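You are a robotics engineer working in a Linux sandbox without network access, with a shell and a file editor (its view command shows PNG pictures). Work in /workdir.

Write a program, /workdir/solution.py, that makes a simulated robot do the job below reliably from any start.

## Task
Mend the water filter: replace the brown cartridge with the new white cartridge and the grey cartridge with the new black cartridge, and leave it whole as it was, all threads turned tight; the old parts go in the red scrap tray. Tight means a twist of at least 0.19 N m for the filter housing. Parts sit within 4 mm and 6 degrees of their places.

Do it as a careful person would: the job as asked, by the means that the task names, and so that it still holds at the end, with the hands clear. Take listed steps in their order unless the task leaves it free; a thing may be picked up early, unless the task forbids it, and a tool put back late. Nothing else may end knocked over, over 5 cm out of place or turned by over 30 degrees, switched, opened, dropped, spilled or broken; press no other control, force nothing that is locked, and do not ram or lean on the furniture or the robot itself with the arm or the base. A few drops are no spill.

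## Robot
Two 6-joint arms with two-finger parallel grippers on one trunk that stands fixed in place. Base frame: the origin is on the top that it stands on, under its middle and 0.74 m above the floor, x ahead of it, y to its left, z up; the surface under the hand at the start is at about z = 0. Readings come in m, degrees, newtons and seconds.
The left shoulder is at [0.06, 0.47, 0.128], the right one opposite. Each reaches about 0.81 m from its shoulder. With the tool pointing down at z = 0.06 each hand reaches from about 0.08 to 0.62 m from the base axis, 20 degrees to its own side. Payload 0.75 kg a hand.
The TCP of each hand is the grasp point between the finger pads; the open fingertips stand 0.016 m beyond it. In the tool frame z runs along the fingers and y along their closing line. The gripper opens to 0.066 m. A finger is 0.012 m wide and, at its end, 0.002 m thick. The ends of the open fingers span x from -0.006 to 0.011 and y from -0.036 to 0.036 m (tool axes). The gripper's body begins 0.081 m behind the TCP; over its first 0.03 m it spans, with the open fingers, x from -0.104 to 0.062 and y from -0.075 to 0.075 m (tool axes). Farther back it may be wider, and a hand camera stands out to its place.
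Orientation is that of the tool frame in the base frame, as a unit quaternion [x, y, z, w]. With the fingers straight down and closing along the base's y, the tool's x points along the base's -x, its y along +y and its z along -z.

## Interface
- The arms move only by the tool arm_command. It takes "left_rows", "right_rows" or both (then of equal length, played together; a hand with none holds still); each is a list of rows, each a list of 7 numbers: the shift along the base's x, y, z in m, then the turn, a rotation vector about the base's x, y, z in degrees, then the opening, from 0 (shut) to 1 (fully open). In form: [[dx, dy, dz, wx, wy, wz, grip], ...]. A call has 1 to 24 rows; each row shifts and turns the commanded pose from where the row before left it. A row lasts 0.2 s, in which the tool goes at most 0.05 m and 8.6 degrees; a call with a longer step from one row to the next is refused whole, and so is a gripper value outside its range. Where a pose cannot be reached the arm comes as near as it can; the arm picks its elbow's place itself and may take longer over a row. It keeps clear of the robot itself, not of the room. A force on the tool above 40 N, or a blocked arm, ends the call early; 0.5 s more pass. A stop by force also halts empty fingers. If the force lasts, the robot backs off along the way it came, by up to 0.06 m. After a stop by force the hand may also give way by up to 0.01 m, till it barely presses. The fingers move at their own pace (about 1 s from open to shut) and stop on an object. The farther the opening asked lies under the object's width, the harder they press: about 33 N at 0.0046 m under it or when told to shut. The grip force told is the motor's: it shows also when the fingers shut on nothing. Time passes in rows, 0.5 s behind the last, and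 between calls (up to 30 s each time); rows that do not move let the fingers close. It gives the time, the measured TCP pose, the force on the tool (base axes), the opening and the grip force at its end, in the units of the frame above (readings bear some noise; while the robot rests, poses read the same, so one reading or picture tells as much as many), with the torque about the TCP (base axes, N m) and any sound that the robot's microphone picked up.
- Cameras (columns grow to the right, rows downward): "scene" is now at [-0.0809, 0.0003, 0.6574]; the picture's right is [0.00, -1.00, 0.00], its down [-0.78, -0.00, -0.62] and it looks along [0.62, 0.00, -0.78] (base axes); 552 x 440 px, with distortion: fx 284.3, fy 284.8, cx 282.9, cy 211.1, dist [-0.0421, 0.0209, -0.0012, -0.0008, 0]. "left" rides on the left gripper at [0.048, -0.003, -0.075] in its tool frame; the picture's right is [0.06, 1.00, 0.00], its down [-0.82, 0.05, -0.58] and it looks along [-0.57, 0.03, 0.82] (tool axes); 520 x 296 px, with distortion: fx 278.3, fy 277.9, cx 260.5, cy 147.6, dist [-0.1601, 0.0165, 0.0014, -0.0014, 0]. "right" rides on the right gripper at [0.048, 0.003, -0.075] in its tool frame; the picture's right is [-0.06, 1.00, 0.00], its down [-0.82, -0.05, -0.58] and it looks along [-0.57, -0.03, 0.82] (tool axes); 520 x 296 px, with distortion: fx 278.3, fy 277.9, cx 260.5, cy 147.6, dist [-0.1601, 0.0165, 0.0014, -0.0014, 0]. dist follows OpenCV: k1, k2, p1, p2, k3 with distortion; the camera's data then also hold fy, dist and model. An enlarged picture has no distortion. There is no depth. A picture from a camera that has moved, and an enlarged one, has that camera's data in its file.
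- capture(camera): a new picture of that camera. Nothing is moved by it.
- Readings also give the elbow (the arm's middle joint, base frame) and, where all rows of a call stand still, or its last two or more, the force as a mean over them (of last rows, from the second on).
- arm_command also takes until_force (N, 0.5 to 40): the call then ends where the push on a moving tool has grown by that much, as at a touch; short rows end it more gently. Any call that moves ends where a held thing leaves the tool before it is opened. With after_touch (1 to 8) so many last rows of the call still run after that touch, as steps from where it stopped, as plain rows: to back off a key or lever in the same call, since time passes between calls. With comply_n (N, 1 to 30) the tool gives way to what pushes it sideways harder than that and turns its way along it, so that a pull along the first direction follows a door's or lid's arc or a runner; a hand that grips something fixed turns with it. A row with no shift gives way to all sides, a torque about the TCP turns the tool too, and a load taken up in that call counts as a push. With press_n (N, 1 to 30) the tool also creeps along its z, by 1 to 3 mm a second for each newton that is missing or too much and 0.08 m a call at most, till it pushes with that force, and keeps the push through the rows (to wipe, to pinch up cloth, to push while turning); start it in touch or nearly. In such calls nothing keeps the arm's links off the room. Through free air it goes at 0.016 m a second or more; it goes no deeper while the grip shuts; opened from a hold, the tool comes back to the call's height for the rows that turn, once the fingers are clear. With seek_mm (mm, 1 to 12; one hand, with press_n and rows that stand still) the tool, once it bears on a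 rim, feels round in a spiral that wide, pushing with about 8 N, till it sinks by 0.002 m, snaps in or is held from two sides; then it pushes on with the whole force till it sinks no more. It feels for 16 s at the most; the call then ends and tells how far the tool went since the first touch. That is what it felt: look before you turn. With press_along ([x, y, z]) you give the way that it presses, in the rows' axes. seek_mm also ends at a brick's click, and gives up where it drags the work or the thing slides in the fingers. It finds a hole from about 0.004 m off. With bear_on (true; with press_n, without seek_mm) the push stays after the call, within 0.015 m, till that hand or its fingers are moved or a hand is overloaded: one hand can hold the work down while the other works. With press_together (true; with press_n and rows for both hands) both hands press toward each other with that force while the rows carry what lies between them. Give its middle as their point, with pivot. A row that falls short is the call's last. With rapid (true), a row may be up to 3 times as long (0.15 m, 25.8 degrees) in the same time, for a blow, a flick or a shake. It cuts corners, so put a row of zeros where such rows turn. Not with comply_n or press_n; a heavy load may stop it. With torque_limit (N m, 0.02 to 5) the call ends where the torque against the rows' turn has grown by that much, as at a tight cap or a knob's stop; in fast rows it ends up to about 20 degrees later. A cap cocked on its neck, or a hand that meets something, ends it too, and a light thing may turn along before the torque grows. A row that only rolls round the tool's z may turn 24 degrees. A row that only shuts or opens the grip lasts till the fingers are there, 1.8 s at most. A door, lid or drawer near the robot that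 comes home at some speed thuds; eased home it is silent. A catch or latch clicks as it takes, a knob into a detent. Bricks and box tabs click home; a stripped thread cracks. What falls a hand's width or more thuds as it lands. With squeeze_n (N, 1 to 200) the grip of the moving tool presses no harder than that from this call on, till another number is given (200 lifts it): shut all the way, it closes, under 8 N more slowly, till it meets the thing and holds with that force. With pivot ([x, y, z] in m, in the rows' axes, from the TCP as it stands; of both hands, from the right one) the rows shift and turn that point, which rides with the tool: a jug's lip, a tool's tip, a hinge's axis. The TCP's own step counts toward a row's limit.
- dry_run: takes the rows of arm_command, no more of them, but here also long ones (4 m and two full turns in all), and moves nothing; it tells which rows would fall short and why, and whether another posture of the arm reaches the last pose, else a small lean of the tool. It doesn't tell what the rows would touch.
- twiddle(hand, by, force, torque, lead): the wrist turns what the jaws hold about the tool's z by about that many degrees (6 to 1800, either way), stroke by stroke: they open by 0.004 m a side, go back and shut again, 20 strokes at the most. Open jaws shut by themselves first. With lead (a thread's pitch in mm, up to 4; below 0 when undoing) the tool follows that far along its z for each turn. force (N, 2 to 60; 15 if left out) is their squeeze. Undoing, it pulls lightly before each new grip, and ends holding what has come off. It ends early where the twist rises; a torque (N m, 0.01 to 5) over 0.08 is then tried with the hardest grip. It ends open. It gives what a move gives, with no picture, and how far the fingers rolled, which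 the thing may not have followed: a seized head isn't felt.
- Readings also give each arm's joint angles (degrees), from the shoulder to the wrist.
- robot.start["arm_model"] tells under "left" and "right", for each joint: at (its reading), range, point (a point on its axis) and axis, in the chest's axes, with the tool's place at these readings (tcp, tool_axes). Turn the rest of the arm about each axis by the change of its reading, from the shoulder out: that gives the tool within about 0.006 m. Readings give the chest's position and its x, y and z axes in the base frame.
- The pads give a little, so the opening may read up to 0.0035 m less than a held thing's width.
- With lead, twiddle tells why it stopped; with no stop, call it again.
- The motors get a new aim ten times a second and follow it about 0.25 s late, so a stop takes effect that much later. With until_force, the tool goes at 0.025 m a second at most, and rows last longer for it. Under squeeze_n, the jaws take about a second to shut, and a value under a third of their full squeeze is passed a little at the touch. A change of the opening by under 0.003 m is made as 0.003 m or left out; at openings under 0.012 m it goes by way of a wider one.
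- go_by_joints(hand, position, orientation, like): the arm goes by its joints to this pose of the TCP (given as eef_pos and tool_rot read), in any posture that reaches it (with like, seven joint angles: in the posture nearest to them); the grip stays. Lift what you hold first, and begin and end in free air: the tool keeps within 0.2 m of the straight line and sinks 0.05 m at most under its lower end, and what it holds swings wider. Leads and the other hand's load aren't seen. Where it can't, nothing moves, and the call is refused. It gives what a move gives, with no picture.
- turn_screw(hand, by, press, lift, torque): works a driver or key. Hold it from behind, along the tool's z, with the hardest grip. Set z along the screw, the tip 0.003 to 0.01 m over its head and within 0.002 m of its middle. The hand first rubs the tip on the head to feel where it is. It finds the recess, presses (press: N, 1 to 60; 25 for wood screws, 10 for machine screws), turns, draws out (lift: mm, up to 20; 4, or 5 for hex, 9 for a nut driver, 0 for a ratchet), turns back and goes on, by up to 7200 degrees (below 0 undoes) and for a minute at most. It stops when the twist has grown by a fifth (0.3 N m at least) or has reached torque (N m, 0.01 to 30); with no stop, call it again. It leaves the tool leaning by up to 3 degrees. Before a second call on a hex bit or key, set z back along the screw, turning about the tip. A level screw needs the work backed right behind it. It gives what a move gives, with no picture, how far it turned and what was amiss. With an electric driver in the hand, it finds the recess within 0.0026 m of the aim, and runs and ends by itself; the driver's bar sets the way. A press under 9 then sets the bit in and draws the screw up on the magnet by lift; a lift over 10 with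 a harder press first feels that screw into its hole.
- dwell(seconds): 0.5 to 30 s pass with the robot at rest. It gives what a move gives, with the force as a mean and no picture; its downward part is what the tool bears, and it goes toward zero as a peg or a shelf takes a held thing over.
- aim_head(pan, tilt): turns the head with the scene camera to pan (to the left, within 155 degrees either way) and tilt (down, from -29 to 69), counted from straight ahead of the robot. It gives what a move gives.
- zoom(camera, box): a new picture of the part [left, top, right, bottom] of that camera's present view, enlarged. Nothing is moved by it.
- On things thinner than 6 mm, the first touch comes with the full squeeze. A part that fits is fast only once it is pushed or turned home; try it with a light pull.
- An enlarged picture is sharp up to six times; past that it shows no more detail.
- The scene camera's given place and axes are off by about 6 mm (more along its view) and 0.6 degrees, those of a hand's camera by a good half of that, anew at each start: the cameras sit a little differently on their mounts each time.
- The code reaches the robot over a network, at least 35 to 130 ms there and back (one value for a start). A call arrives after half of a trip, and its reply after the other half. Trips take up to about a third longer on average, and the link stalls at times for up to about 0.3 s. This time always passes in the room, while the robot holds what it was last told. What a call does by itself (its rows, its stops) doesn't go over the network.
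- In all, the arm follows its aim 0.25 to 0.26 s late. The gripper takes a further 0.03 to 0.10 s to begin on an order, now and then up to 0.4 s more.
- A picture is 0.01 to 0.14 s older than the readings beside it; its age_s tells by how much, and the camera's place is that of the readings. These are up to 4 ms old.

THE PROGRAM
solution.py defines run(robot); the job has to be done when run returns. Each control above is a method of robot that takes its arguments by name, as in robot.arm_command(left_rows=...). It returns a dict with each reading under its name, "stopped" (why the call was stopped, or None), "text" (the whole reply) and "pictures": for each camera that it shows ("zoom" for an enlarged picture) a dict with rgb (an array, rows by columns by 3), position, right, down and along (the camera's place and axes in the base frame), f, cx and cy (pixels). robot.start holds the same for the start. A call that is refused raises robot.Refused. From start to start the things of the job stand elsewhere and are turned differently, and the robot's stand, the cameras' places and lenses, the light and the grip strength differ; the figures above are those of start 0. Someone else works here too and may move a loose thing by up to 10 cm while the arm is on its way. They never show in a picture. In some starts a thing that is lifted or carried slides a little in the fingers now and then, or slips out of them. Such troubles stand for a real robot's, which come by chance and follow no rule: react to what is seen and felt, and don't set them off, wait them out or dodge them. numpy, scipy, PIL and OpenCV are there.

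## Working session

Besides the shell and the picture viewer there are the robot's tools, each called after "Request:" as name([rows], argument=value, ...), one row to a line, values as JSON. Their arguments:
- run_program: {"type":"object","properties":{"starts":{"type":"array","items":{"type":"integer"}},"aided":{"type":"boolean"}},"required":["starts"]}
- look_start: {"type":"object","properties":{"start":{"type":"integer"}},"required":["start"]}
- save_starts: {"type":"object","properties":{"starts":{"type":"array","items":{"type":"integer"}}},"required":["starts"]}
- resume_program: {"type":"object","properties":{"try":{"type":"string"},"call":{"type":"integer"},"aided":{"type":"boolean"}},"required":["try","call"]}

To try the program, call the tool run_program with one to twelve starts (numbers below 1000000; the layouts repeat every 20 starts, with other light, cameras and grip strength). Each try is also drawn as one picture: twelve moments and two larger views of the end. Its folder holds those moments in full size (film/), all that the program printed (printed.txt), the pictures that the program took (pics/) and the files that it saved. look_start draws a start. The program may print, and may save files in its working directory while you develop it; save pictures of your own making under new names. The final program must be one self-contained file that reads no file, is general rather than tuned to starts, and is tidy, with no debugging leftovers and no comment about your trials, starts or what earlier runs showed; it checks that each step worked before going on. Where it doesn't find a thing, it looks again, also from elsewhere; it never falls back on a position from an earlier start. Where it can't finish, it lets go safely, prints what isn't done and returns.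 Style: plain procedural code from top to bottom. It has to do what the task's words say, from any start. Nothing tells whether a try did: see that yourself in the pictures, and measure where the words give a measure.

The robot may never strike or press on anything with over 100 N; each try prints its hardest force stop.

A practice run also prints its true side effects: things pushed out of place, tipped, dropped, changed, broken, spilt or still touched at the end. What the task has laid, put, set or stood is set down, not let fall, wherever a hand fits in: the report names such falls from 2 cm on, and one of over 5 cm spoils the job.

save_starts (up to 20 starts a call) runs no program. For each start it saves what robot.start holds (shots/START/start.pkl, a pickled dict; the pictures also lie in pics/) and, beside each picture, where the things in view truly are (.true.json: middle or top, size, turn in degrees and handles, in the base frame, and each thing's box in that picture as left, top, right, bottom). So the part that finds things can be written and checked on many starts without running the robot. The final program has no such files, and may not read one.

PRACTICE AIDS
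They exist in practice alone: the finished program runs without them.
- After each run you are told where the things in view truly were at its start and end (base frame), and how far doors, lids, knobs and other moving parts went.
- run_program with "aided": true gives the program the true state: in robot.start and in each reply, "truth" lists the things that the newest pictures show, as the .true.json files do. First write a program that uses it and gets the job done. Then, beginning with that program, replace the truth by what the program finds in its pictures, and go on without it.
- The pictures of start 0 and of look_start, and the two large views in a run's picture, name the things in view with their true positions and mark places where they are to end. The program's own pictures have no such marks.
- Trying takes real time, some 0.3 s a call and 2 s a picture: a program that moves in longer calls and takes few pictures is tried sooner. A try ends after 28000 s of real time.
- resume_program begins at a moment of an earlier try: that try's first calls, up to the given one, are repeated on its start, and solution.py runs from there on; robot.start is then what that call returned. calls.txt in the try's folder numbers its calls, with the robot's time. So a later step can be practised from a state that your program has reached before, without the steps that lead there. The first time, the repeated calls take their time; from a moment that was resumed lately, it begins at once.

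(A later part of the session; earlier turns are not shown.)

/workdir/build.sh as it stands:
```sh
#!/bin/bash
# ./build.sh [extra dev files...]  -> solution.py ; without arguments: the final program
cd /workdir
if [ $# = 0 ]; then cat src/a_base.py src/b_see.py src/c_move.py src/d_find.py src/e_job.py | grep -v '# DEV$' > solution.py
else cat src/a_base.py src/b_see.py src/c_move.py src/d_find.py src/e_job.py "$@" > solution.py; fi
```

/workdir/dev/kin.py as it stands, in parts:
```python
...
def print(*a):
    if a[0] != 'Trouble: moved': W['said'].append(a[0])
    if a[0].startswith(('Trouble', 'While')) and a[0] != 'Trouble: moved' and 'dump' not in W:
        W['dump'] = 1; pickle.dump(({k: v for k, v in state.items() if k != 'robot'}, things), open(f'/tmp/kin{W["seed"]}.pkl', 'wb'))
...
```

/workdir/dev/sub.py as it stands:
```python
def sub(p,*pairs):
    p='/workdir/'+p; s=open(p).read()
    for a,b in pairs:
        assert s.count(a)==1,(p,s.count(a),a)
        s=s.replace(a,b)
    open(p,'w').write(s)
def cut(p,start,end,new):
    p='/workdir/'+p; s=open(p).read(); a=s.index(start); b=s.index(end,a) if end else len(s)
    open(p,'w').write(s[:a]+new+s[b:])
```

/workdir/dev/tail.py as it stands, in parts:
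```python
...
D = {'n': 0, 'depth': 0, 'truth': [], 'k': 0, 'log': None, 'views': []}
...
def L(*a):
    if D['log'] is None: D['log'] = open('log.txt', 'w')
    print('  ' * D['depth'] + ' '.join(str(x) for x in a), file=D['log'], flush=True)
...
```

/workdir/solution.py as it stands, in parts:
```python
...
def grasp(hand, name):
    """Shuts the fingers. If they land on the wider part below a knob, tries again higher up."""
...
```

Request:
run_program(starts=[96,97,98,99,100,101,102,103,104,105,106,107])

```text
start 96: the program ran to its end; ended at 1320 s after 918 calls; force stops 0; side effects: none; picture: runs/039_start96/film.png
truly, at the start (base frame, m): white cartridge middle [0.317, 0.326, 0.06], turned -136.0 degrees; black cartridge middle [0.431, 0.202, 0.06], turned -24.0 degrees; filter housing middle [0.33, 0.11, 0.115], turned -90.0 degrees; filter housing middle [0.33, -0.03, 0.115], turned -90.0 degrees; white filter cover middle [0.33, 0.04, 0.176], turned -90.0 degrees; brown cartridge middle [0.33, 0.11, 0.096], turned -90.0 degrees; grey cartridge middle [0.33, -0.03, 0.096], turned -90.0 degrees; red scrap tray top [0.27, -0.27, 0.004], turned -90.0 degrees; red scrap tray middle [0.27, -0.27, 0.02], turned -90.0 degrees
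truly, at the end (base frame, m): white cartridge middle [0.329, 0.109, 0.096], turned -171.0 degrees; black cartridge middle [0.329, -0.03, 0.096], turned -70.0 degrees; filter housing middle [0.33, 0.11, 0.115], turned -75.0 degrees; filter housing middle [0.33, -0.03, 0.115], turned -16.0 degrees; white filter cover middle [0.33, 0.04, 0.176], turned -90.0 degrees; brown cartridge middle [0.272, -0.315, 0.064], turned -104.0 degrees; grey cartridge middle [0.272, -0.222, 0.064], turned -77.0 degrees; red scrap tray top [0.27, -0.27, 0.004], turned -90.0 degrees; red scrap tray middle [0.27, -0.27, 0.02], turned -90.0 degrees
solution.py:410: RuntimeWarning: invalid value encountered in divide
  share = ((along - ends[side]) / np.diff(ends)[side])[:, None]
The filter is mended.

start 97: the program ran to its end; ended at 1491 s after 1076 calls; force stops 0; side effects: none; picture: runs/039_start97/film.png
truly, at the start (base frame, m): white cartridge middle [0.128, 0.043, 0.06], turned 37.0 degrees; black cartridge middle [0.423, 0.144, 0.06], turned 30.0 degrees; filter housing middle [0.38, -0.04, 0.115], turned -90.0 degrees; filter housing middle [0.38, -0.18, 0.115], turned -90.0 degrees; white filter cover middle [0.38, -0.11, 0.176], turned -90.0 degrees; brown cartridge middle [0.38, -0.04, 0.096], turned -90.0 degrees; grey cartridge middle [0.38, -0.18, 0.096], turned -90.0 degrees; red scrap tray top [0.32, -0.42, 0.004], turned -90.0 degrees; red scrap tray middle [0.32, -0.42, 0.02], turned -90.0 degrees
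truly, at the end (base frame, m): white cartridge middle [0.379, -0.04, 0.096], turned 14.0 degrees; black cartridge middle [0.379, -0.179, 0.096], turned -120.0 degrees; filter housing middle [0.38, -0.04, 0.115], turned -66.0 degrees; filter housing middle [0.38, -0.18, 0.115], turned -84.0 degrees; white filter cover middle [0.38, -0.11, 0.176], turned -90.0 degrees; brown cartridge middle [0.321, -0.376, 0.064], turned -146.0 degrees; grey cartridge middle [0.323, -0.467, 0.064], turned 109.0 degrees; red scrap tray top [0.32, -0.42, 0.004], turned -90.0 degrees; red scrap tray middle [0.32, -0.42, 0.02], turned -90.0 degrees
The filter is mended.

start 98: the program ran to its end; ended at 1432 s after 1013 calls; force stops 0; side effects: none; picture: runs/039_start98/film.png
truly, at the start (base frame, m): white cartridge middle [0.168, 0.107, 0.06], turned 0.0 degrees; black cartridge middle [0.222, -0.009, 0.06], turned 119.0 degrees; filter housing middle [0.38, 0.01, 0.115], turned -90.0 degrees; filter housing middle [0.38, -0.13, 0.115], turned -90.0 degrees; white filter cover middle [0.38, -0.06, 0.176], turned -90.0 degrees; brown cartridge middle [0.38, 0.01, 0.096], turned -90.0 degrees; grey cartridge middle [0.38, -0.13, 0.096], turned -90.0 degrees; red scrap tray top [0.32, -0.37, 0.004], turned -90.0 degrees; red scrap tray middle [0.32, -0.37, 0.02], turned -90.0 degrees
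truly, at the end (base frame, m): white cartridge middle [0.38, 0.01, 0.096], turned -6.0 degrees; black cartridge middle [0.379, -0.129, 0.096], turned 178.0 degrees; filter housing middle [0.38, 0.01, 0.115], turned 1.0 degrees; filter housing middle [0.38, -0.13, 0.115], turned -42.0 degrees; white filter cover middle [0.38, -0.06, 0.176], turned -90.0 degrees; brown cartridge middle [0.325, -0.415, 0.064], turned -150.0 degrees; grey cartridge middle [0.323, -0.325, 0.064], turned -149.0 degrees; red scrap tray top [0.32, -0.37, 0.004], turned -90.0 degrees; red scrap tray middle [0.32, -0.37, 0.02], turned -90.0 degrees
The filter is mended.

start 99: the program ran to its end; ended at 1315 s after 948 calls; force stops 0; side effects: none; picture: runs/039_start99/film.png
truly, at the start (base frame, m): white cartridge middle [0.142, 0.119, 0.06], turned -34.0 degrees; black cartridge middle [0.314, 0.225, 0.06], turned 103.0 degrees; filter housing middle [0.33, 0.06, 0.115], turned -90.0 degrees; filter housing middle [0.33, -0.08, 0.115], turned -90.0 degrees; white filter cover middle [0.33, -0.01, 0.176], turned -90.0 degrees; brown cartridge middle [0.33, 0.06, 0.096], turned -90.0 degrees; grey cartridge middle [0.33, -0.08, 0.096], turned -90.0 degrees; red scrap tray top [0.27, -0.32, 0.004], turned -90.0 degrees; red scrap tray middle [0.27, -0.32, 0.02], turned -90.0 degrees; leaflet middle [0.568, 0.214, 0.133], turned -77.0 degrees
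truly, at the end (base frame, m): white cartridge middle [0.33, 0.061, 0.096], turned -10.0 degrees; black cartridge middle [0.33, -0.08, 0.096], turned 34.0 degrees; filter housing middle [0.33, 0.06, 0.115], turned -84.0 degrees; filter housing middle [0.33, -0.08, 0.115], turned -9.0 degrees; white filter cover middle [0.33, -0.01, 0.176], turned -89.0 degrees; brown cartridge middle [0.274, -0.366, 0.064], turned -139.0 degrees; grey cartridge middle [0.272, -0.277, 0.064], turned -149.0 degrees; red scrap tray top [0.27, -0.32, 0.004], turned -90.0 degrees; red scrap tray middle [0.27, -0.32, 0.02], turned -90.0 degrees
Trouble: the cover is not where it was
The filter is mended.

start 100: the program ran to its end; ended at 1344 s after 960 calls; force stops 0; side effects: none; picture: runs/039_start100/film.png
truly, at the start (base frame, m): white cartridge middle [0.144, 0.128, 0.06], turned 6.0 degrees; black cartridge middle [0.356, 0.31, 0.06], turned 30.0 degrees; filter housing middle [0.33, 0.16, 0.115], turned -90.0 degrees; filter housing middle [0.33, 0.02, 0.115], turned -90.0 degrees; white filter cover middle [0.33, 0.09, 0.176], turned -90.0 degrees; brown cartridge middle [0.33, 0.16, 0.096], turned -90.0 degrees; grey cartridge middle [0.33, 0.02, 0.096], turned -90.0 degrees; red scrap tray top [0.27, -0.22, 0.004], turned -90.0 degrees; red scrap tray middle [0.27, -0.22, 0.02], turned -90.0 degrees; leaflet middle [0.569, 0.396, 0.133], turned -100.0 degrees
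truly, at the end (base frame, m): white cartridge middle [0.329, 0.159, 0.096], turned 20.0 degrees; black cartridge middle [0.33, 0.02, 0.096], turned 8.0 degrees; filter housing middle [0.33, 0.16, 0.115], turned -60.0 degrees; filter housing middle [0.33, 0.02, 0.115], turned -75.0 degrees; white filter cover middle [0.33, 0.09, 0.176], turned -89.0 degrees; brown cartridge middle [0.271, -0.174, 0.064], turned -75.0 degrees; grey cartridge middle [0.272, -0.265, 0.064], turned -61.0 degrees; red scrap tray top [0.27, -0.22, 0.004], turned -90.0 degrees; leaflet middle [0.569, 0.396, 0.133], turned -100.0 degrees; red scrap tray middle [0.27, -0.22, 0.02], turned -90.0 degrees
The filter is mended.

start 101: the program ran to its end; ended at 1304 s after 934 calls; force stops 0; side effects: none; picture: runs/039_start101/film.png
truly, at the start (base frame, m): white cartridge middle [0.392, 0.1, 0.06], turned 75.0 degrees; black cartridge middle [0.238, 0.075, 0.06], turned 151.0 degrees; filter housing middle [0.38, -0.04, 0.115], turned -90.0 degrees; filter housing middle [0.38, -0.18, 0.115], turned -90.0 degrees; white filter cover middle [0.38, -0.11, 0.176], turned -90.0 degrees; brown cartridge middle [0.38, -0.04, 0.096], turned -90.0 degrees; grey cartridge middle [0.38, -0.18, 0.096], turned -90.0 degrees; red scrap tray top [0.32, -0.42, 0.004], turned -90.0 degrees; red scrap tray middle [0.32, -0.42, 0.02], turned -90.0 degrees
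truly, at the end (base frame, m): white cartridge middle [0.379, -0.041, 0.096], turned 82.0 degrees; black cartridge middle [0.38, -0.179, 0.096], turned 120.0 degrees; filter housing middle [0.38, -0.04, 0.115], turned -63.0 degrees; filter housing middle [0.38, -0.18, 0.115], turned -63.0 degrees; white filter cover middle [0.38, -0.11, 0.176], turned -90.0 degrees; brown cartridge middle [0.324, -0.464, 0.064], turned -163.0 degrees; grey cartridge middle [0.324, -0.375, 0.064], turned -148.0 degrees; red scrap tray top [0.32, -0.42, 0.004], turned -90.0 degrees; red scrap tray middle [0.32, -0.42, 0.02], turned -90.0 degrees
Trouble: the cover is not where it was
The filter is mended.

start 102: the program ran to its end; ended at 1267 s after 904 calls; force stops 0; side effects: none; picture: runs/039_start102/film.png
truly, at the start (base frame, m): white cartridge middle [0.114, 0.023, 0.06], turned 35.0 degrees; black cartridge middle [0.216, -0.071, 0.06], turned 1.0 degrees; filter housing middle [0.33, -0.04, 0.115], turned -90.0 degrees; filter housing middle [0.33, -0.18, 0.115], turned -90.0 degrees; white filter cover middle [0.33, -0.11, 0.176], turned -90.0 degrees; brown cartridge middle [0.33, -0.04, 0.096], turned -90.0 degrees; grey cartridge middle [0.33, -0.18, 0.096], turned -90.0 degrees; red scrap tray top [0.27, -0.42, 0.004], turned -90.0 degrees; red scrap tray middle [0.27, -0.42, 0.02], turned -90.0 degrees; leaflet middle [0.539, 0.241, 0.133], turned -89.0 degrees
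truly, at the end (base frame, m): white cartridge middle [0.329, -0.04, 0.096], turned -8.0 degrees; black cartridge middle [0.329, -0.181, 0.096], turned 62.0 degrees; filter housing middle [0.33, -0.04, 0.115], turned -84.0 degrees; filter housing middle [0.33, -0.18, 0.115], turned -1.0 degrees; white filter cover middle [0.33, -0.11, 0.176], turned -90.0 degrees; brown cartridge middle [0.272, -0.464, 0.064], turned -149.0 degrees; grey cartridge middle [0.27, -0.376, 0.064], turned -147.0 degrees; red scrap tray top [0.27, -0.42, 0.004], turned -90.0 degrees; red scrap tray middle [0.27, -0.42, 0.02], turned -90.0 degrees; leaflet middle [0.539, 0.241, 0.133], turned -89.0 degrees
The filter is mended.

start 103: the program ran to its end; ended at 1283 s after 937 calls; force stops 0; side effects: none; picture: runs/039_start103/film.png
truly, at the start (base frame, m): white cartridge middle [0.266, 0.282, 0.06], turned 170.0 degrees; black cartridge middle [0.388, 0.268, 0.06], turned 130.0 degrees; filter housing middle [0.33, 0.11, 0.115], turned -90.0 degrees; filter housing middle [0.33, -0.03, 0.115], turned -90.0 degrees; white filter cover middle [0.33, 0.04, 0.176], turned -90.0 degrees; brown cartridge middle [0.33, 0.11, 0.096], turned -90.0 degrees; grey cartridge middle [0.33, -0.03, 0.096], turned -90.0 degrees; red scrap tray top [0.27, -0.27, 0.004], turned -90.0 degrees; red scrap tray middle [0.27, -0.27, 0.02], turned -90.0 degrees; leaflet middle [0.607, 0.309, 0.133], turned -77.0 degrees
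truly, at the end (base frame, m): white cartridge middle [0.329, 0.111, 0.096], turned 159.0 degrees; black cartridge middle [0.329, -0.03, 0.096], turned 105.0 degrees; filter housing middle [0.33, 0.11, 0.115], turned -49.0 degrees; filter housing middle [0.33, -0.03, 0.115], turned -43.0 degrees; white filter cover middle [0.33, 0.04, 0.176], turned -90.0 degrees; brown cartridge middle [0.274, -0.315, 0.064], turned -165.0 degrees; grey cartridge middle [0.271, -0.226, 0.064], turned -147.0 degrees; red scrap tray top [0.27, -0.27, 0.004], turned -90.0 degrees; red scrap tray middle [0.27, -0.27, 0.02], turned -90.0 degrees; leaflet middle [0.607, 0.309, 0.133], turned -77.0 degrees
The filter is mended.

start 104: the program ran to its end; ended at 1334 s after 945 calls; force stops 1, the hardest at 40 N; side effects: none; picture: runs/039_start104/film.png
truly, at the start (base frame, m): white cartridge middle [0.22, -0.055, 0.06], turned 158.0 degrees; black cartridge middle [0.23, 0.124, 0.06], turned 170.0 degrees; filter housing middle [0.33, -0.04, 0.115], turned -90.0 degrees; filter housing middle [0.33, -0.18, 0.115], turned -90.0 degrees; white filter cover middle [0.33, -0.11, 0.176], turned -90.0 degrees; brown cartridge middle [0.33, -0.04, 0.096], turned -90.0 degrees; grey cartridge middle [0.33, -0.18, 0.096], turned -90.0 degrees; red scrap tray top [0.27, -0.42, 0.004], turned -90.0 degrees; red scrap tray middle [0.27, -0.42, 0.02], turned -90.0 degrees
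truly, at the end (base frame, m): white cartridge middle [0.329, -0.04, 0.096], turned 151.0 degrees; black cartridge middle [0.329, -0.18, 0.096], turned 137.0 degrees; filter housing middle [0.33, -0.04, 0.115], turned -44.0 degrees; filter housing middle [0.33, -0.18, 0.115], turned -45.0 degrees; white filter cover middle [0.33, -0.11, 0.176], turned -90.0 degrees; brown cartridge middle [0.273, -0.378, 0.064], turned -119.0 degrees; grey cartridge middle [0.27, -0.468, 0.064], turned 179.0 degrees; red scrap tray top [0.27, -0.42, 0.004], turned -90.0 degrees; red scrap tray middle [0.27, -0.42, 0.02], turned -90.0 degrees
Trouble: stopped in row 17 (right hand): the force on the tool passed its limit at 40 N (the readings are from after the stop); the commanded pose is now the measured one
The filter is mended.

start 105: the program ran to its end; ended at 1306 s after 948 calls; force stops 0; side effects: none; picture: runs/039_start105/film.png
truly, at the start (base frame, m): white cartridge middle [0.422, 0.033, 0.06], turned -120.0 degrees; black cartridge middle [0.281, 0.277, 0.06], turned -124.0 degrees; filter housing middle [0.33, 0.06, 0.115], turned -90.0 degrees; filter housing middle [0.33, -0.08, 0.115], turned -90.0 degrees; white filter cover middle [0.33, -0.01, 0.176], turned -90.0 degrees; brown cartridge middle [0.33, 0.06, 0.096], turned -90.0 degrees; grey cartridge middle [0.33, -0.08, 0.096], turned -90.0 degrees; red scrap tray top [0.27, -0.32, 0.004], turned -90.0 degrees; red scrap tray middle [0.27, -0.32, 0.02], turned -90.0 degrees
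truly, at the end (base frame, m): white cartridge middle [0.33, 0.06, 0.096], turned -128.0 degrees; black cartridge middle [0.33, -0.08, 0.096], turned 178.0 degrees; filter housing middle [0.33, 0.06, 0.115], turned -72.0 degrees; filter housing middle [0.33, -0.08, 0.115], turned -52.0 degrees; white filter cover middle [0.33, -0.01, 0.176], turned -91.0 degrees; brown cartridge middle [0.272, -0.366, 0.064], turned -134.0 degrees; grey cartridge middle [0.272, -0.274, 0.064], turned -149.0 degrees; red scrap tray top [0.27, -0.32, 0.004], turned -90.0 degrees; red scrap tray middle [0.27, -0.32, 0.02], turned -90.0 degrees
The filter is mended.

start 106: the program ran to its end; ended at 1323 s after 949 calls; force stops 0; side effects: none; picture: runs/039_start106/film.png
truly, at the start (base frame, m): white cartridge middle [0.196, 0.315, 0.06], turned 78.0 degrees; black cartridge middle [0.075, 0.184, 0.06], turned 107.0 degrees; filter housing middle [0.33, 0.11, 0.115], turned -90.0 degrees; filter housing middle [0.33, -0.03, 0.115], turned -90.0 degrees; white filter cover middle [0.33, 0.04, 0.176], turned -90.0 degrees; brown cartridge middle [0.33, 0.11, 0.096], turned -90.0 degrees; grey cartridge middle [0.33, -0.03, 0.096], turned -90.0 degrees; red scrap tray top [0.27, -0.27, 0.004], turned -90.0 degrees; leaflet middle [0.542, 0.298, 0.133], turned -95.0 degrees; red scrap tray middle [0.27, -0.27, 0.02], turned -90.0 degrees
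truly, at the end (base frame, m): white cartridge middle [0.329, 0.111, 0.096], turned 67.0 degrees; black cartridge middle [0.329, -0.03, 0.096], turned 130.0 degrees; filter housing middle [0.33, 0.11, 0.115], turned -77.0 degrees; filter housing middle [0.33, -0.03, 0.115], turned -82.0 degrees; white filter cover middle [0.33, 0.04, 0.176], turned -89.0 degrees; brown cartridge middle [0.273, -0.316, 0.064], turned -166.0 degrees; grey cartridge middle [0.274, -0.226, 0.064], turned -76.0 degrees; red scrap tray top [0.27, -0.27, 0.004], turned -90.0 degrees; red scrap tray middle [0.27, -0.27, 0.02], turned -90.0 degrees; leaflet middle [0.542, 0.298, 0.133], turned -95.0 degrees
The filter is mended.

start 107: the program ran to its end; ended at 1414 s after 972 calls; force stops 0; side effects: none; picture: runs/039_start107/film.png
truly, at the start (base frame, m): white cartridge middle [0.104, 0.087, 0.06], turned 147.0 degrees; black cartridge middle [0.252, 0.039, 0.06], turned -102.0 degrees; filter housing middle [0.33, 0.16, 0.115], turned -90.0 degrees; filter housing middle [0.33, 0.02, 0.115], turned -90.0 degrees; white filter cover middle [0.33, 0.09, 0.176], turned -90.0 degrees; brown cartridge middle [0.33, 0.16, 0.096], turned -90.0 degrees; grey cartridge middle [0.33, 0.02, 0.096], turned -90.0 degrees; red scrap tray top [0.27, -0.22, 0.004], turned -90.0 degrees; red scrap tray middle [0.27, -0.22, 0.02], turned -90.0 degrees; leaflet middle [0.59, 0.353, 0.133], turned -86.0 degrees
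truly, at the end (base frame, m): white cartridge middle [0.33, 0.16, 0.096], turned 153.0 degrees; black cartridge middle [0.329, 0.021, 0.096], turned -133.0 degrees; filter housing middle [0.33, 0.16, 0.115], turned 0.0 degrees; filter housing middle [0.33, 0.02, 0.115], turned -93.0 degrees; white filter cover middle [0.33, 0.09, 0.176], turned -90.0 degrees; brown cartridge middle [0.272, -0.175, 0.064], turned -74.0 degrees; grey cartridge middle [0.273, -0.265, 0.064], turned -77.0 degrees; red scrap tray top [0.27, -0.22, 0.004], turned -90.0 degrees; leaflet middle [0.59, 0.353, 0.133], turned -86.0 degrees; red scrap tray middle [0.27, -0.22, 0.02], turned -90.0 degrees
The filter is mended.
```

```bash
cd /workdir; awk '{d=$2-p; p=$2; l[NR]=$0" (+"d")"} $4=="dwell" && d>1.4 {for(i=NR-9;i<=NR;i++) print l[i]}' runs/039_start104/calls.txt; sed -n 400,412p solution.py; python3 - <<'E'
import re, glob, numpy as np
F = []
for d in sorted(glob.glob('runs/03[67]_start*')):
    for m in re.finditer(r'< grasp[^\n]*\n[^\n]* n=(\d+) d \[[^\]]*\] \[([^\]]*)\] p [^F]*F \[([^\]]*)\][^\n]*\n\s*[<!] stroke', open(d + '/log.txt').read()):
        F.append(np.linalg.norm([float(v) for v in m.group(3).split(',')]))
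print(len(F), 'strokes; force at their end, percentiles 50/90/99/100:', np.percentile(F, [50, 90, 99, 100]).round())
E
```

```text
184 298.8 s arm_command (+1.4)
185 304.2 s arm_command (+5.4)
186 305.4 s arm_command (+1.2)
187 305.5 s zoom (+0.1)
188 311.4 s arm_command (+5.9)
189 312.2 s arm_command (+0.8)
190 313.0 s arm_command (+0.8)
191 314.2 s arm_command (+1.2)
192 318.1 s arm_command (+3.9)
193 320.2 s dwell (+2.1)
                solids.append((name, part, corners[order], flat[order], sides, unit(sides[:, ::-1] * (1, -1))))
    result = []
    for name, part, corners, hull, sides, normals in solids:
        if name not in wanted or not part['colour']:
            continue
        real = np.maximum(corners[:, 2], np.roll(corners[:, 2], -1)) > NEAR + 1e-6
        ends = np.r_[0, np.cumsum(np.minimum(norm(sides, axis=1), 600) * real)]
        count = int(np.clip(ends[-1] / 3, 10, 120))
        along = (np.arange(count) + 0.5) * ends[-1] / count
        side = np.searchsorted(ends, along) - 1
        share = ((along - ends[side]) / np.diff(ends)[side])[:, None]
        points = corners[side] * (1 - share) + np.roll(corners, -1, 0)[side] * share
        flat = points[:, :2] / points[:, 2:] * view['f'][0]
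313 strokes; force at their end, percentiles 50/90/99/100: [15. 26. 33. 36.]
```

View /workdir/runs/039_start104/film.png

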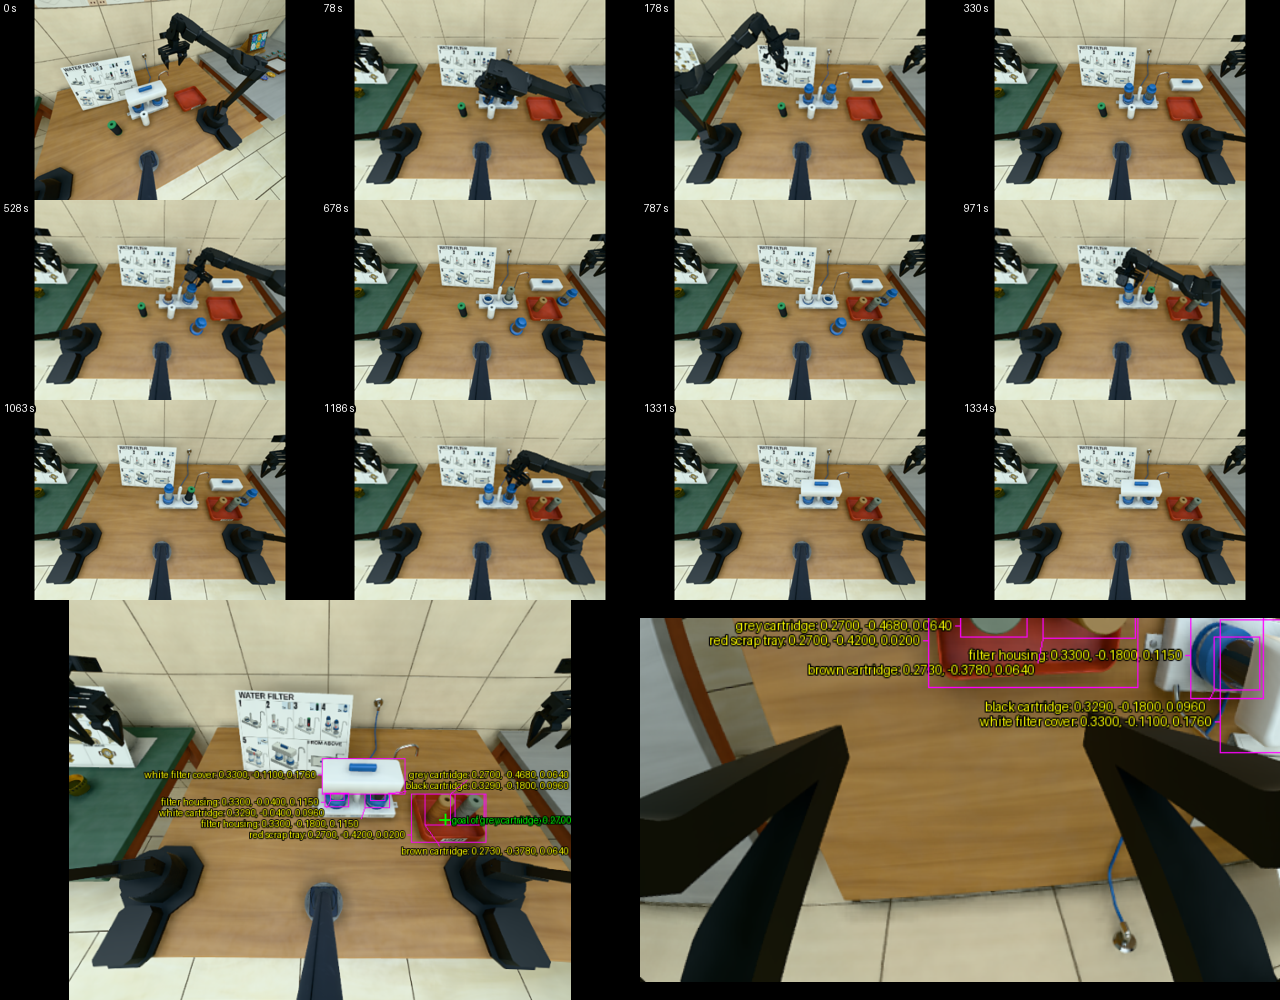

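```bash
cd /workdir && cp solution.py snap/solution039.py && python3 - <<'E'
exec(open('/workdir/dev/sub.py').read())
sub('src/b_see.py', ("        count = int(np.clip(ends[-1] / 3, 10, 120))\n", "        if not ends[-1]:\n            continue\n        count = int(np.clip(ends[-1] / 3, 10, 120))\n"))
E
./build.sh; diff snap/solution039.py solution.py; python3 dev/replay.py 037_start77 15 | cut -c1-80; cp -r src snap/src040; tail -12 solution.py
```

```text
406a407,408
>         if not ends[-1]:
>             continue
FIT001 filter filter ['right'] -> seen m/v/w 123/150/211 sur 19 c=[ 0.3801 -0.03
         ('checking on the brown cartridge', bring, 'brown cartridge', 'tray'),
         ('checking on the grey cartridge', bring, 'grey cartridge', 'tray')]


def run(robot):
    begin(robot)
    for number, (_, step, *arguments) in enumerate(STEPS):
        if not attempt(step, *arguments):
            let_go()
            print('Not done: ' + ', '.join(entry[0] for entry in STEPS[number:]))
            return
    print('The filter is mended.')
```

Request:
run_program(starts=[108,109,110,111,112,113,114,115,116,117,118,119])

```text
start 108: the program ran to its end; ended at 1457 s after 987 calls; force stops 0; side effects: none; picture: runs/040_start108/film.png
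truly, at the start (base frame, m): white cartridge middle [0.271, 0.007, 0.06], turned 177.0 degrees; black cartridge middle [0.339, 0.21, 0.06], turned 14.0 degrees; filter housing middle [0.38, 0.06, 0.115], turned -90.0 degrees; filter housing middle [0.38, -0.08, 0.115], turned -90.0 degrees; white filter cover middle [0.38, -0.01, 0.176], turned -90.0 degrees; brown cartridge middle [0.38, 0.06, 0.096], turned -90.0 degrees; grey cartridge middle [0.38, -0.08, 0.096], turned -90.0 degrees; red scrap tray top [0.32, -0.32, 0.004], turned -90.0 degrees; red scrap tray middle [0.32, -0.32, 0.02], turned -90.0 degrees
truly, at the end (base frame, m): white cartridge middle [0.38, 0.06, 0.096], turned -168.0 degrees; black cartridge middle [0.38, -0.081, 0.096], turned -60.0 degrees; filter housing middle [0.38, 0.06, 0.115], turned -106.0 degrees; filter housing middle [0.38, -0.08, 0.115], turned -95.0 degrees; white filter cover middle [0.379, -0.01, 0.176], turned -91.0 degrees; brown cartridge middle [0.321, -0.275, 0.064], turned -91.0 degrees; grey cartridge middle [0.322, -0.363, 0.064], turned -179.0 degrees; red scrap tray top [0.32, -0.32, 0.004], turned -90.0 degrees; red scrap tray middle [0.32, -0.32, 0.02], turned -90.0 degrees
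Trouble: stopped in row 1 (right hand): the held thing left the tool; the commanded pose is now the measured one
The filter is mended.

start 109: the program ran to its end; ended at 1326 s after 931 calls; force stops 0; side effects: none; picture: runs/040_start109/film.png
truly, at the start (base frame, m): white cartridge middle [0.268, 0.078, 0.06], turned -145.0 degrees; black cartridge middle [0.311, 0.225, 0.06], turned -136.0 degrees; filter housing middle [0.38, 0.06, 0.115], turned -90.0 degrees; filter housing middle [0.38, -0.08, 0.115], turned -90.0 degrees; white filter cover middle [0.38, -0.01, 0.176], turned -90.0 degrees; brown cartridge middle [0.38, 0.06, 0.096], turned -90.0 degrees; grey cartridge middle [0.38, -0.08, 0.096], turned -90.0 degrees; red scrap tray top [0.32, -0.32, 0.004], turned -90.0 degrees; red scrap tray middle [0.32, -0.32, 0.02], turned -90.0 degrees
truly, at the end (base frame, m): white cartridge middle [0.379, 0.061, 0.096], turned -135.0 degrees; black cartridge middle [0.379, -0.08, 0.096], turned -127.0 degrees; filter housing middle [0.38, 0.06, 0.115], turned -61.0 degrees; filter housing middle [0.38, -0.08, 0.115], turned -93.0 degrees; white filter cover middle [0.38, -0.01, 0.176], turned -89.0 degrees; brown cartridge middle [0.323, -0.364, 0.064], turned -105.0 degrees; grey cartridge middle [0.322, -0.275, 0.064], turned -150.0 degrees; red scrap tray top [0.32, -0.32, 0.004], turned -90.0 degrees; red scrap tray middle [0.32, -0.32, 0.02], turned -90.0 degrees; leaflet middle [0.611, 0.324, 0.133], turned -81.0 degrees
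The filter is mended.

start 110: the program ran to its end; ended at 1313 s after 921 calls; force stops 0; side effects: none; picture: runs/040_start110/film.png
truly, at the start (base frame, m): white cartridge middle [0.089, 0.288, 0.06], turned 92.0 degrees; black cartridge middle [0.346, 0.395, 0.06], turned -114.0 degrees; filter housing middle [0.33, 0.16, 0.115], turned -90.0 degrees; filter housing middle [0.33, 0.02, 0.115], turned -90.0 degrees; white filter cover middle [0.33, 0.09, 0.176], turned -90.0 degrees; brown cartridge middle [0.33, 0.16, 0.096], turned -90.0 degrees; grey cartridge middle [0.33, 0.02, 0.096], turned -90.0 degrees; red scrap tray top [0.27, -0.22, 0.004], turned -90.0 degrees; red scrap tray middle [0.27, -0.22, 0.02], turned -90.0 degrees; leaflet middle [0.613, 0.448, 0.133], turned -87.0 degrees
truly, at the end (base frame, m): white cartridge middle [0.329, 0.16, 0.096], turned 118.0 degrees; black cartridge middle [0.33, 0.021, 0.096], turned -152.0 degrees; filter housing middle [0.33, 0.16, 0.115], turned -85.0 degrees; filter housing middle [0.33, 0.02, 0.115], turned -95.0 degrees; white filter cover middle [0.33, 0.09, 0.176], turned -90.0 degrees; brown cartridge middle [0.272, -0.173, 0.064], turned -75.0 degrees; grey cartridge middle [0.272, -0.265, 0.064], turned -63.0 degrees; red scrap tray top [0.27, -0.22, 0.004], turned -90.0 degrees; leaflet middle [0.613, 0.448, 0.133], turned -87.0 degrees; red scrap tray middle [0.27, -0.22, 0.02], turned -90.0 degrees
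The filter is mended.

start 111: the program ran to its end; ended at 1328 s after 932 calls; force stops 0; side effects: none; picture: runs/040_start111/film.png
truly, at the start (base frame, m): white cartridge middle [0.278, 0.286, 0.06], turned -167.0 degrees; black cartridge middle [0.181, 0.05, 0.06], turned 163.0 degrees; filter housing middle [0.33, 0.11, 0.115], turned -90.0 degrees; filter housing middle [0.33, -0.03, 0.115], turned -90.0 degrees; white filter cover middle [0.33, 0.04, 0.176], turned -90.0 degrees; brown cartridge middle [0.33, 0.11, 0.096], turned -90.0 degrees; grey cartridge middle [0.33, -0.03, 0.096], turned -90.0 degrees; red scrap tray top [0.27, -0.27, 0.004], turned -90.0 degrees; red scrap tray middle [0.27, -0.27, 0.02], turned -90.0 degrees
truly, at the end (base frame, m): white cartridge middle [0.329, 0.11, 0.096], turned 179.0 degrees; black cartridge middle [0.329, -0.03, 0.096], turned 167.0 degrees; filter housing middle [0.33, 0.11, 0.115], turned -135.0 degrees; filter housing middle [0.33, -0.03, 0.115], turned -45.0 degrees; white filter cover middle [0.33, 0.04, 0.176], turned -90.0 degrees; brown cartridge middle [0.274, -0.316, 0.064], turned -104.0 degrees; grey cartridge middle [0.274, -0.225, 0.064], turned -78.0 degrees; red scrap tray top [0.27, -0.27, 0.004], turned -90.0 degrees; red scrap tray middle [0.27, -0.27, 0.02], turned -90.0 degrees; leaflet middle [0.601, 0.417, 0.133], turned -105.0 degrees
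Trouble: the left housing is not where it was
The filter is mended.

start 112: the program ran to its end; ended at 1557 s after 1092 calls; force stops 0; side effects: none; picture: runs/040_start112/film.png
truly, at the start (base frame, m): white cartridge middle [0.387, 0.315, 0.06], turned -67.0 degrees; black cartridge middle [0.203, 0.133, 0.06], turned 126.0 degrees; filter housing middle [0.38, 0.11, 0.115], turned -90.0 degrees; filter housing middle [0.38, -0.03, 0.115], turned -90.0 degrees; white filter cover middle [0.38, 0.04, 0.176], turned -90.0 degrees; brown cartridge middle [0.38, 0.11, 0.096], turned -90.0 degrees; grey cartridge middle [0.38, -0.03, 0.096], turned -90.0 degrees; red scrap tray top [0.32, -0.27, 0.004], turned -90.0 degrees; red scrap tray middle [0.32, -0.27, 0.02], turned -90.0 degrees; leaflet middle [0.596, 0.282, 0.133], turned -100.0 degrees
truly, at the end (base frame, m): white cartridge middle [0.38, 0.109, 0.096], turned -96.0 degrees; black cartridge middle [0.38, -0.03, 0.096], turned 95.0 degrees; filter housing middle [0.38, 0.11, 0.115], turned -44.0 degrees; filter housing middle [0.38, -0.03, 0.115], turned -75.0 degrees; white filter cover middle [0.38, 0.04, 0.176], turned -89.0 degrees; brown cartridge middle [0.323, -0.316, 0.064], turned -150.0 degrees; grey cartridge middle [0.322, -0.224, 0.064], turned -76.0 degrees; red scrap tray top [0.32, -0.27, 0.004], turned -90.0 degrees; red scrap tray middle [0.32, -0.27, 0.02], turned -90.0 degrees; leaflet middle [0.596, 0.282, 0.133], turned -100.0 degrees
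Trouble: stopped in row 3 (right hand): the held thing left the tool; the commanded pose is now the measured one
The filter is mended.

start 113: the program ran to its end; ended at 1348 s after 951 calls; force stops 0; side effects: none; picture: runs/040_start113/film.png
truly, at the start (base frame, m): white cartridge middle [0.405, 0.195, 0.06], turned -79.0 degrees; black cartridge middle [0.48, 0.046, 0.06], turned 14.0 degrees; filter housing middle [0.33, -0.04, 0.115], turned -90.0 degrees; filter housing middle [0.33, -0.18, 0.115], turned -90.0 degrees; white filter cover middle [0.33, -0.11, 0.176], turned -90.0 degrees; brown cartridge middle [0.33, -0.04, 0.096], turned -90.0 degrees; grey cartridge middle [0.33, -0.18, 0.096], turned -90.0 degrees; red scrap tray top [0.27, -0.42, 0.004], turned -90.0 degrees; red scrap tray middle [0.27, -0.42, 0.02], turned -90.0 degrees
truly, at the end (base frame, m): white cartridge middle [0.329, -0.04, 0.096], turned -102.0 degrees; black cartridge middle [0.33, -0.179, 0.096], turned -10.0 degrees; filter housing middle [0.33, -0.04, 0.115], turned -81.0 degrees; filter housing middle [0.33, -0.18, 0.115], turned 39.0 degrees; white filter cover middle [0.33, -0.11, 0.176], turned -90.0 degrees; brown cartridge middle [0.273, -0.466, 0.064], turned -147.0 degrees; grey cartridge middle [0.272, -0.377, 0.064], turned -149.0 degrees; red scrap tray top [0.27, -0.42, 0.004], turned -90.0 degrees; red scrap tray middle [0.27, -0.42, 0.02], turned -90.0 degrees
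Trouble: the right housing is not where it was
The filter is mended.

start 114: the program ran to its end; ended at 1305 s after 909 calls; force stops 0; side effects: none; picture: runs/040_start114/film.png
truly, at the start (base frame, m): white cartridge middle [0.118, 0.106, 0.06], turned 173.0 degrees; black cartridge middle [0.232, 0.189, 0.06], turned -108.0 degrees; filter housing middle [0.33, 0.06, 0.115], turned -90.0 degrees; filter housing middle [0.33, -0.08, 0.115], turned -90.0 degrees; white filter cover middle [0.33, -0.01, 0.176], turned -90.0 degrees; brown cartridge middle [0.33, 0.06, 0.096], turned -90.0 degrees; grey cartridge middle [0.33, -0.08, 0.096], turned -90.0 degrees; red scrap tray top [0.27, -0.32, 0.004], turned -90.0 degrees; red scrap tray middle [0.27, -0.32, 0.02], turned -90.0 degrees
truly, at the end (base frame, m): white cartridge middle [0.33, 0.06, 0.096], turned -166.0 degrees; black cartridge middle [0.329, -0.08, 0.096], turned -77.0 degrees; filter housing middle [0.33, 0.06, 0.115], turned -72.0 degrees; filter housing middle [0.33, -0.08, 0.115], turned -48.0 degrees; white filter cover middle [0.33, -0.01, 0.176], turned -89.0 degrees; brown cartridge middle [0.272, -0.276, 0.064], turned -119.0 degrees; grey cartridge middle [0.272, -0.367, 0.064], turned -179.0 degrees; red scrap tray top [0.27, -0.32, 0.004], turned -90.0 degrees; red scrap tray middle [0.27, -0.32, 0.02], turned -90.0 degrees; leaflet middle [0.553, 0.388, 0.133], turned -93.0 degrees
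The filter is mended.

start 115: the program ran to its end; ended at 1415 s after 999 calls; force stops 0; side effects: none; picture: runs/040_start115/film.png
truly, at the start (base frame, m): white cartridge middle [0.178, 0.096, 0.06], turned -138.0 degrees; black cartridge middle [0.287, 0.343, 0.06], turned -1.0 degrees; filter housing middle [0.38, 0.06, 0.115], turned -90.0 degrees; filter housing middle [0.38, -0.08, 0.115], turned -90.0 degrees; white filter cover middle [0.38, -0.01, 0.176], turned -90.0 degrees; brown cartridge middle [0.38, 0.06, 0.096], turned -90.0 degrees; grey cartridge middle [0.38, -0.08, 0.096], turned -90.0 degrees; red scrap tray top [0.32, -0.32, 0.004], turned -90.0 degrees; red scrap tray middle [0.32, -0.32, 0.02], turned -90.0 degrees
truly, at the end (base frame, m): white cartridge middle [0.379, 0.06, 0.096], turned -117.0 degrees; black cartridge middle [0.38, -0.08, 0.096], turned -83.0 degrees; filter housing middle [0.38, 0.06, 0.115], turned -86.0 degrees; filter housing middle [0.38, -0.08, 0.115], turned -1.0 degrees; white filter cover middle [0.379, -0.011, 0.176], turned -91.0 degrees; brown cartridge middle [0.324, -0.366, 0.064], turned 180.0 degrees; grey cartridge middle [0.323, -0.274, 0.064], turned -76.0 degrees; red scrap tray top [0.32, -0.32, 0.004], turned -90.0 degrees; red scrap tray middle [0.32, -0.32, 0.02], turned -90.0 degrees
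The filter is mended.

start 116: the program ran to its end; ended at 1328 s after 952 calls; force stops 0; side effects: none; picture: runs/040_start116/film.png
truly, at the start (base frame, m): white cartridge middle [0.317, 0.326, 0.06], turned -136.0 degrees; black cartridge middle [0.431, 0.203, 0.06], turned -24.0 degrees; filter housing middle [0.33, 0.11, 0.115], turned -90.0 degrees; filter housing middle [0.33, -0.03, 0.115], turned -90.0 degrees; white filter cover middle [0.33, 0.04, 0.176], turned -90.0 degrees; brown cartridge middle [0.33, 0.11, 0.096], turned -90.0 degrees; grey cartridge middle [0.33, -0.03, 0.096], turned -90.0 degrees; red scrap tray top [0.27, -0.27, 0.004], turned -90.0 degrees; red scrap tray middle [0.27, -0.27, 0.02], turned -90.0 degrees
truly, at the end (base frame, m): white cartridge middle [0.329, 0.11, 0.096], turned -173.0 degrees; black cartridge middle [0.329, -0.031, 0.096], turned -59.0 degrees; filter housing middle [0.33, 0.11, 0.115], turned -89.0 degrees; filter housing middle [0.33, -0.03, 0.115], turned -15.0 degrees; white filter cover middle [0.33, 0.04, 0.176], turned -89.0 degrees; brown cartridge middle [0.273, -0.313, 0.064], turned -166.0 degrees; grey cartridge middle [0.273, -0.223, 0.064], turned -76.0 degrees; red scrap tray top [0.27, -0.27, 0.004], turned -90.0 degrees; red scrap tray middle [0.27, -0.27, 0.02], turned -90.0 degrees
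The filter is mended.

start 117: the program ran to its end; ended at 1495 s after 1051 calls; force stops 0; side effects: none; picture: runs/040_start117/film.png
truly, at the start (base frame, m): white cartridge middle [0.128, 0.043, 0.06], turned 37.0 degrees; black cartridge middle [0.423, 0.144, 0.06], turned 30.0 degrees; filter housing middle [0.38, -0.04, 0.115], turned -90.0 degrees; filter housing middle [0.38, -0.18, 0.115], turned -90.0 degrees; white filter cover middle [0.38, -0.11, 0.176], turned -90.0 degrees; brown cartridge middle [0.38, -0.04, 0.096], turned -90.0 degrees; grey cartridge middle [0.38, -0.18, 0.096], turned -90.0 degrees; red scrap tray top [0.32, -0.42, 0.004], turned -90.0 degrees; red scrap tray middle [0.32, -0.42, 0.02], turned -90.0 degrees
truly, at the end (base frame, m): 
Trouble: stopped in row 2 (right hand): the held thing left the tool; the commanded pose is now the measured one
The filter is mended.

start 118: the program ran to its end; ended at 1353 s after 960 calls; force stops 0; side effects: none; picture: runs/040_start118/film.png
truly, at the start (base frame, m): white cartridge middle [0.168, 0.107, 0.06], turned 0.0 degrees; black cartridge middle [0.222, -0.009, 0.06], turned 119.0 degrees; filter housing middle [0.38, 0.01, 0.115], turned -90.0 degrees; filter housing middle [0.38, -0.13, 0.115], turned -90.0 degrees; white filter cover middle [0.38, -0.06, 0.176], turned -90.0 degrees; brown cartridge middle [0.38, 0.01, 0.096], turned -90.0 degrees; grey cartridge middle [0.38, -0.13, 0.096], turned -90.0 degrees; red scrap tray top [0.32, -0.37, 0.004], turned -90.0 degrees; red scrap tray middle [0.32, -0.37, 0.02], turned -90.0 degrees
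truly, at the end (base frame, m): white cartridge middle [0.381, 0.01, 0.096], turned 28.0 degrees; black cartridge middle [0.38, -0.13, 0.096], turned -170.0 degrees; filter housing middle [0.38, 0.01, 0.115], turned -66.0 degrees; filter housing middle [0.38, -0.13, 0.115], turned -55.0 degrees; white filter cover middle [0.38, -0.06, 0.176], turned -91.0 degrees; brown cartridge middle [0.324, -0.415, 0.064], turned -149.0 degrees; grey cartridge middle [0.325, -0.325, 0.064], turned -152.0 degrees; red scrap tray top [0.32, -0.37, 0.004], turned -90.0 degrees; red scrap tray middle [0.32, -0.37, 0.02], turned -90.0 degrees
The filter is mended.

start 119: the program ran to its end; ended at 1320 s after 929 calls; force stops 0; side effects: none; picture: runs/040_start119/film.png
truly, at the start (base frame, m): white cartridge middle [0.142, 0.119, 0.06], turned -34.0 degrees; black cartridge middle [0.314, 0.225, 0.06], turned 103.0 degrees; filter housing middle [0.33, 0.06, 0.115], turned -90.0 degrees; filter housing middle [0.33, -0.08, 0.115], turned -90.0 degrees; white filter cover middle [0.33, -0.01, 0.176], turned -90.0 degrees; brown cartridge middle [0.33, 0.06, 0.096], turned -90.0 degrees; grey cartridge middle [0.33, -0.08, 0.096], turned -90.0 degrees; red scrap tray top [0.27, -0.32, 0.004], turned -90.0 degrees; red scrap tray middle [0.27, -0.32, 0.02], turned -90.0 degrees; leaflet middle [0.568, 0.214, 0.133], turned -77.0 degrees
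truly, at the end (base frame, m): white cartridge middle [0.329, 0.06, 0.096], turned -21.0 degrees; black cartridge middle [0.33, -0.079, 0.096], turned 104.0 degrees; filter housing middle [0.33, 0.06, 0.115], turned -56.0 degrees; filter housing middle [0.33, -0.08, 0.115], turned -73.0 degrees; white filter cover middle [0.33, -0.01, 0.176], turned -89.0 degrees; brown cartridge middle [0.273, -0.367, 0.064], turned -139.0 degrees; grey cartridge middle [0.273, -0.275, 0.064], turned -150.0 degrees; red scrap tray top [0.27, -0.32, 0.004], turned -90.0 degrees; red scrap tray middle [0.27, -0.32, 0.02], turned -90.0 degrees
The filter is mended.
```

View /workdir/runs/040_start117/film.png

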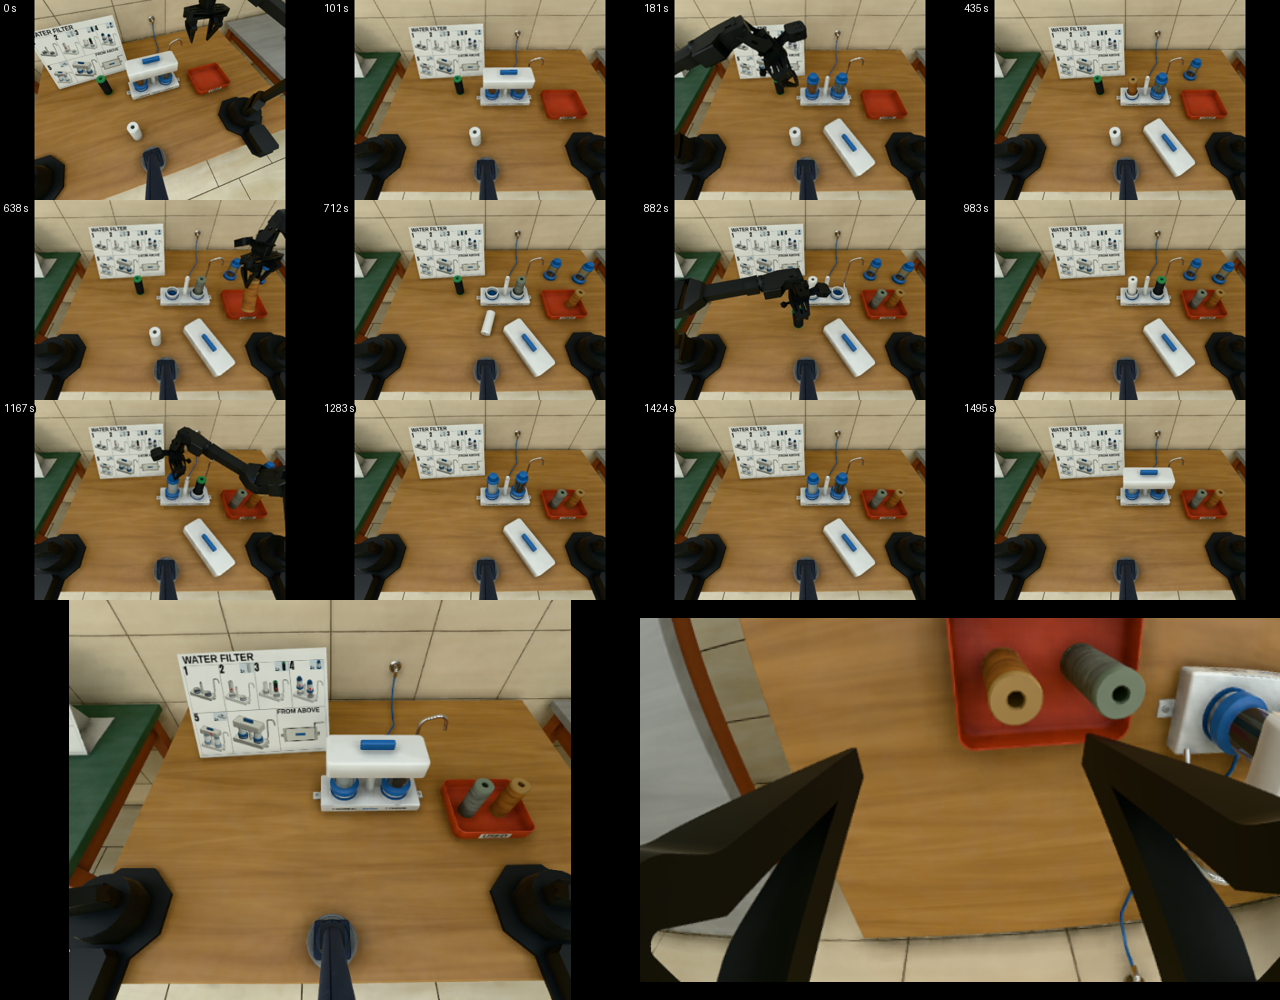

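```bash
cd /workdir; ls runs/040_start117/film; ls runs/040_start117/pics | wc -l; ls runs/040_start117/pics | tail -8; awk '{d=$2-p; p=$2; l[NR]=$0" (+"d")"} $4=="dwell" && d>1.4 {for(i=NR-4;i<=NR;i++) print l[i]}' runs/040_start117/calls.txt
```

```text
00_0s.png
01_101s.png
02_181s.png
03_435s.png
04_638s.png
05_712s.png
06_882s.png
07_983s.png
08_1167s.png
09_1283s.png
10_1424s.png
11_1495s.png
468
971_zoom.json
971_zoom.png
976_zoom.json
976_zoom.png
982_zoom.json
982_zoom.png
994_zoom.json
994_zoom.png
448 693.4 s arm_command (+0.8)
449 693.5 s capture (+0.1)
450 693.6 s zoom (+0.1)
451 696.3 s arm_command (+2.7)
452 698.4 s dwell (+2.1)
```

```bash
cd /workdir && cp solution.py snap/solution040.py && cat > dev/watch.py <<'E'
_ask2 = ask
def ask(control, **k):
    r = _ask2(control, **k)
    if 'truth' in r:
        w = [t for t in r['truth'] if t['name'] == 'white cartridge']
        L('TRUTH', D['n'], len(r['truth']), [{q: t[q] for q in t if q in ('centre', 'tilt', 'yaw', 'axis', 'axes', 'quat', 'on', 'goal')} for t in w][:1], sorted(w[0]) if w and D['n'] < 8 else '')
    return r
E
./build.sh dev/tail.py dev/watch.py
```

```text
(no output)
```

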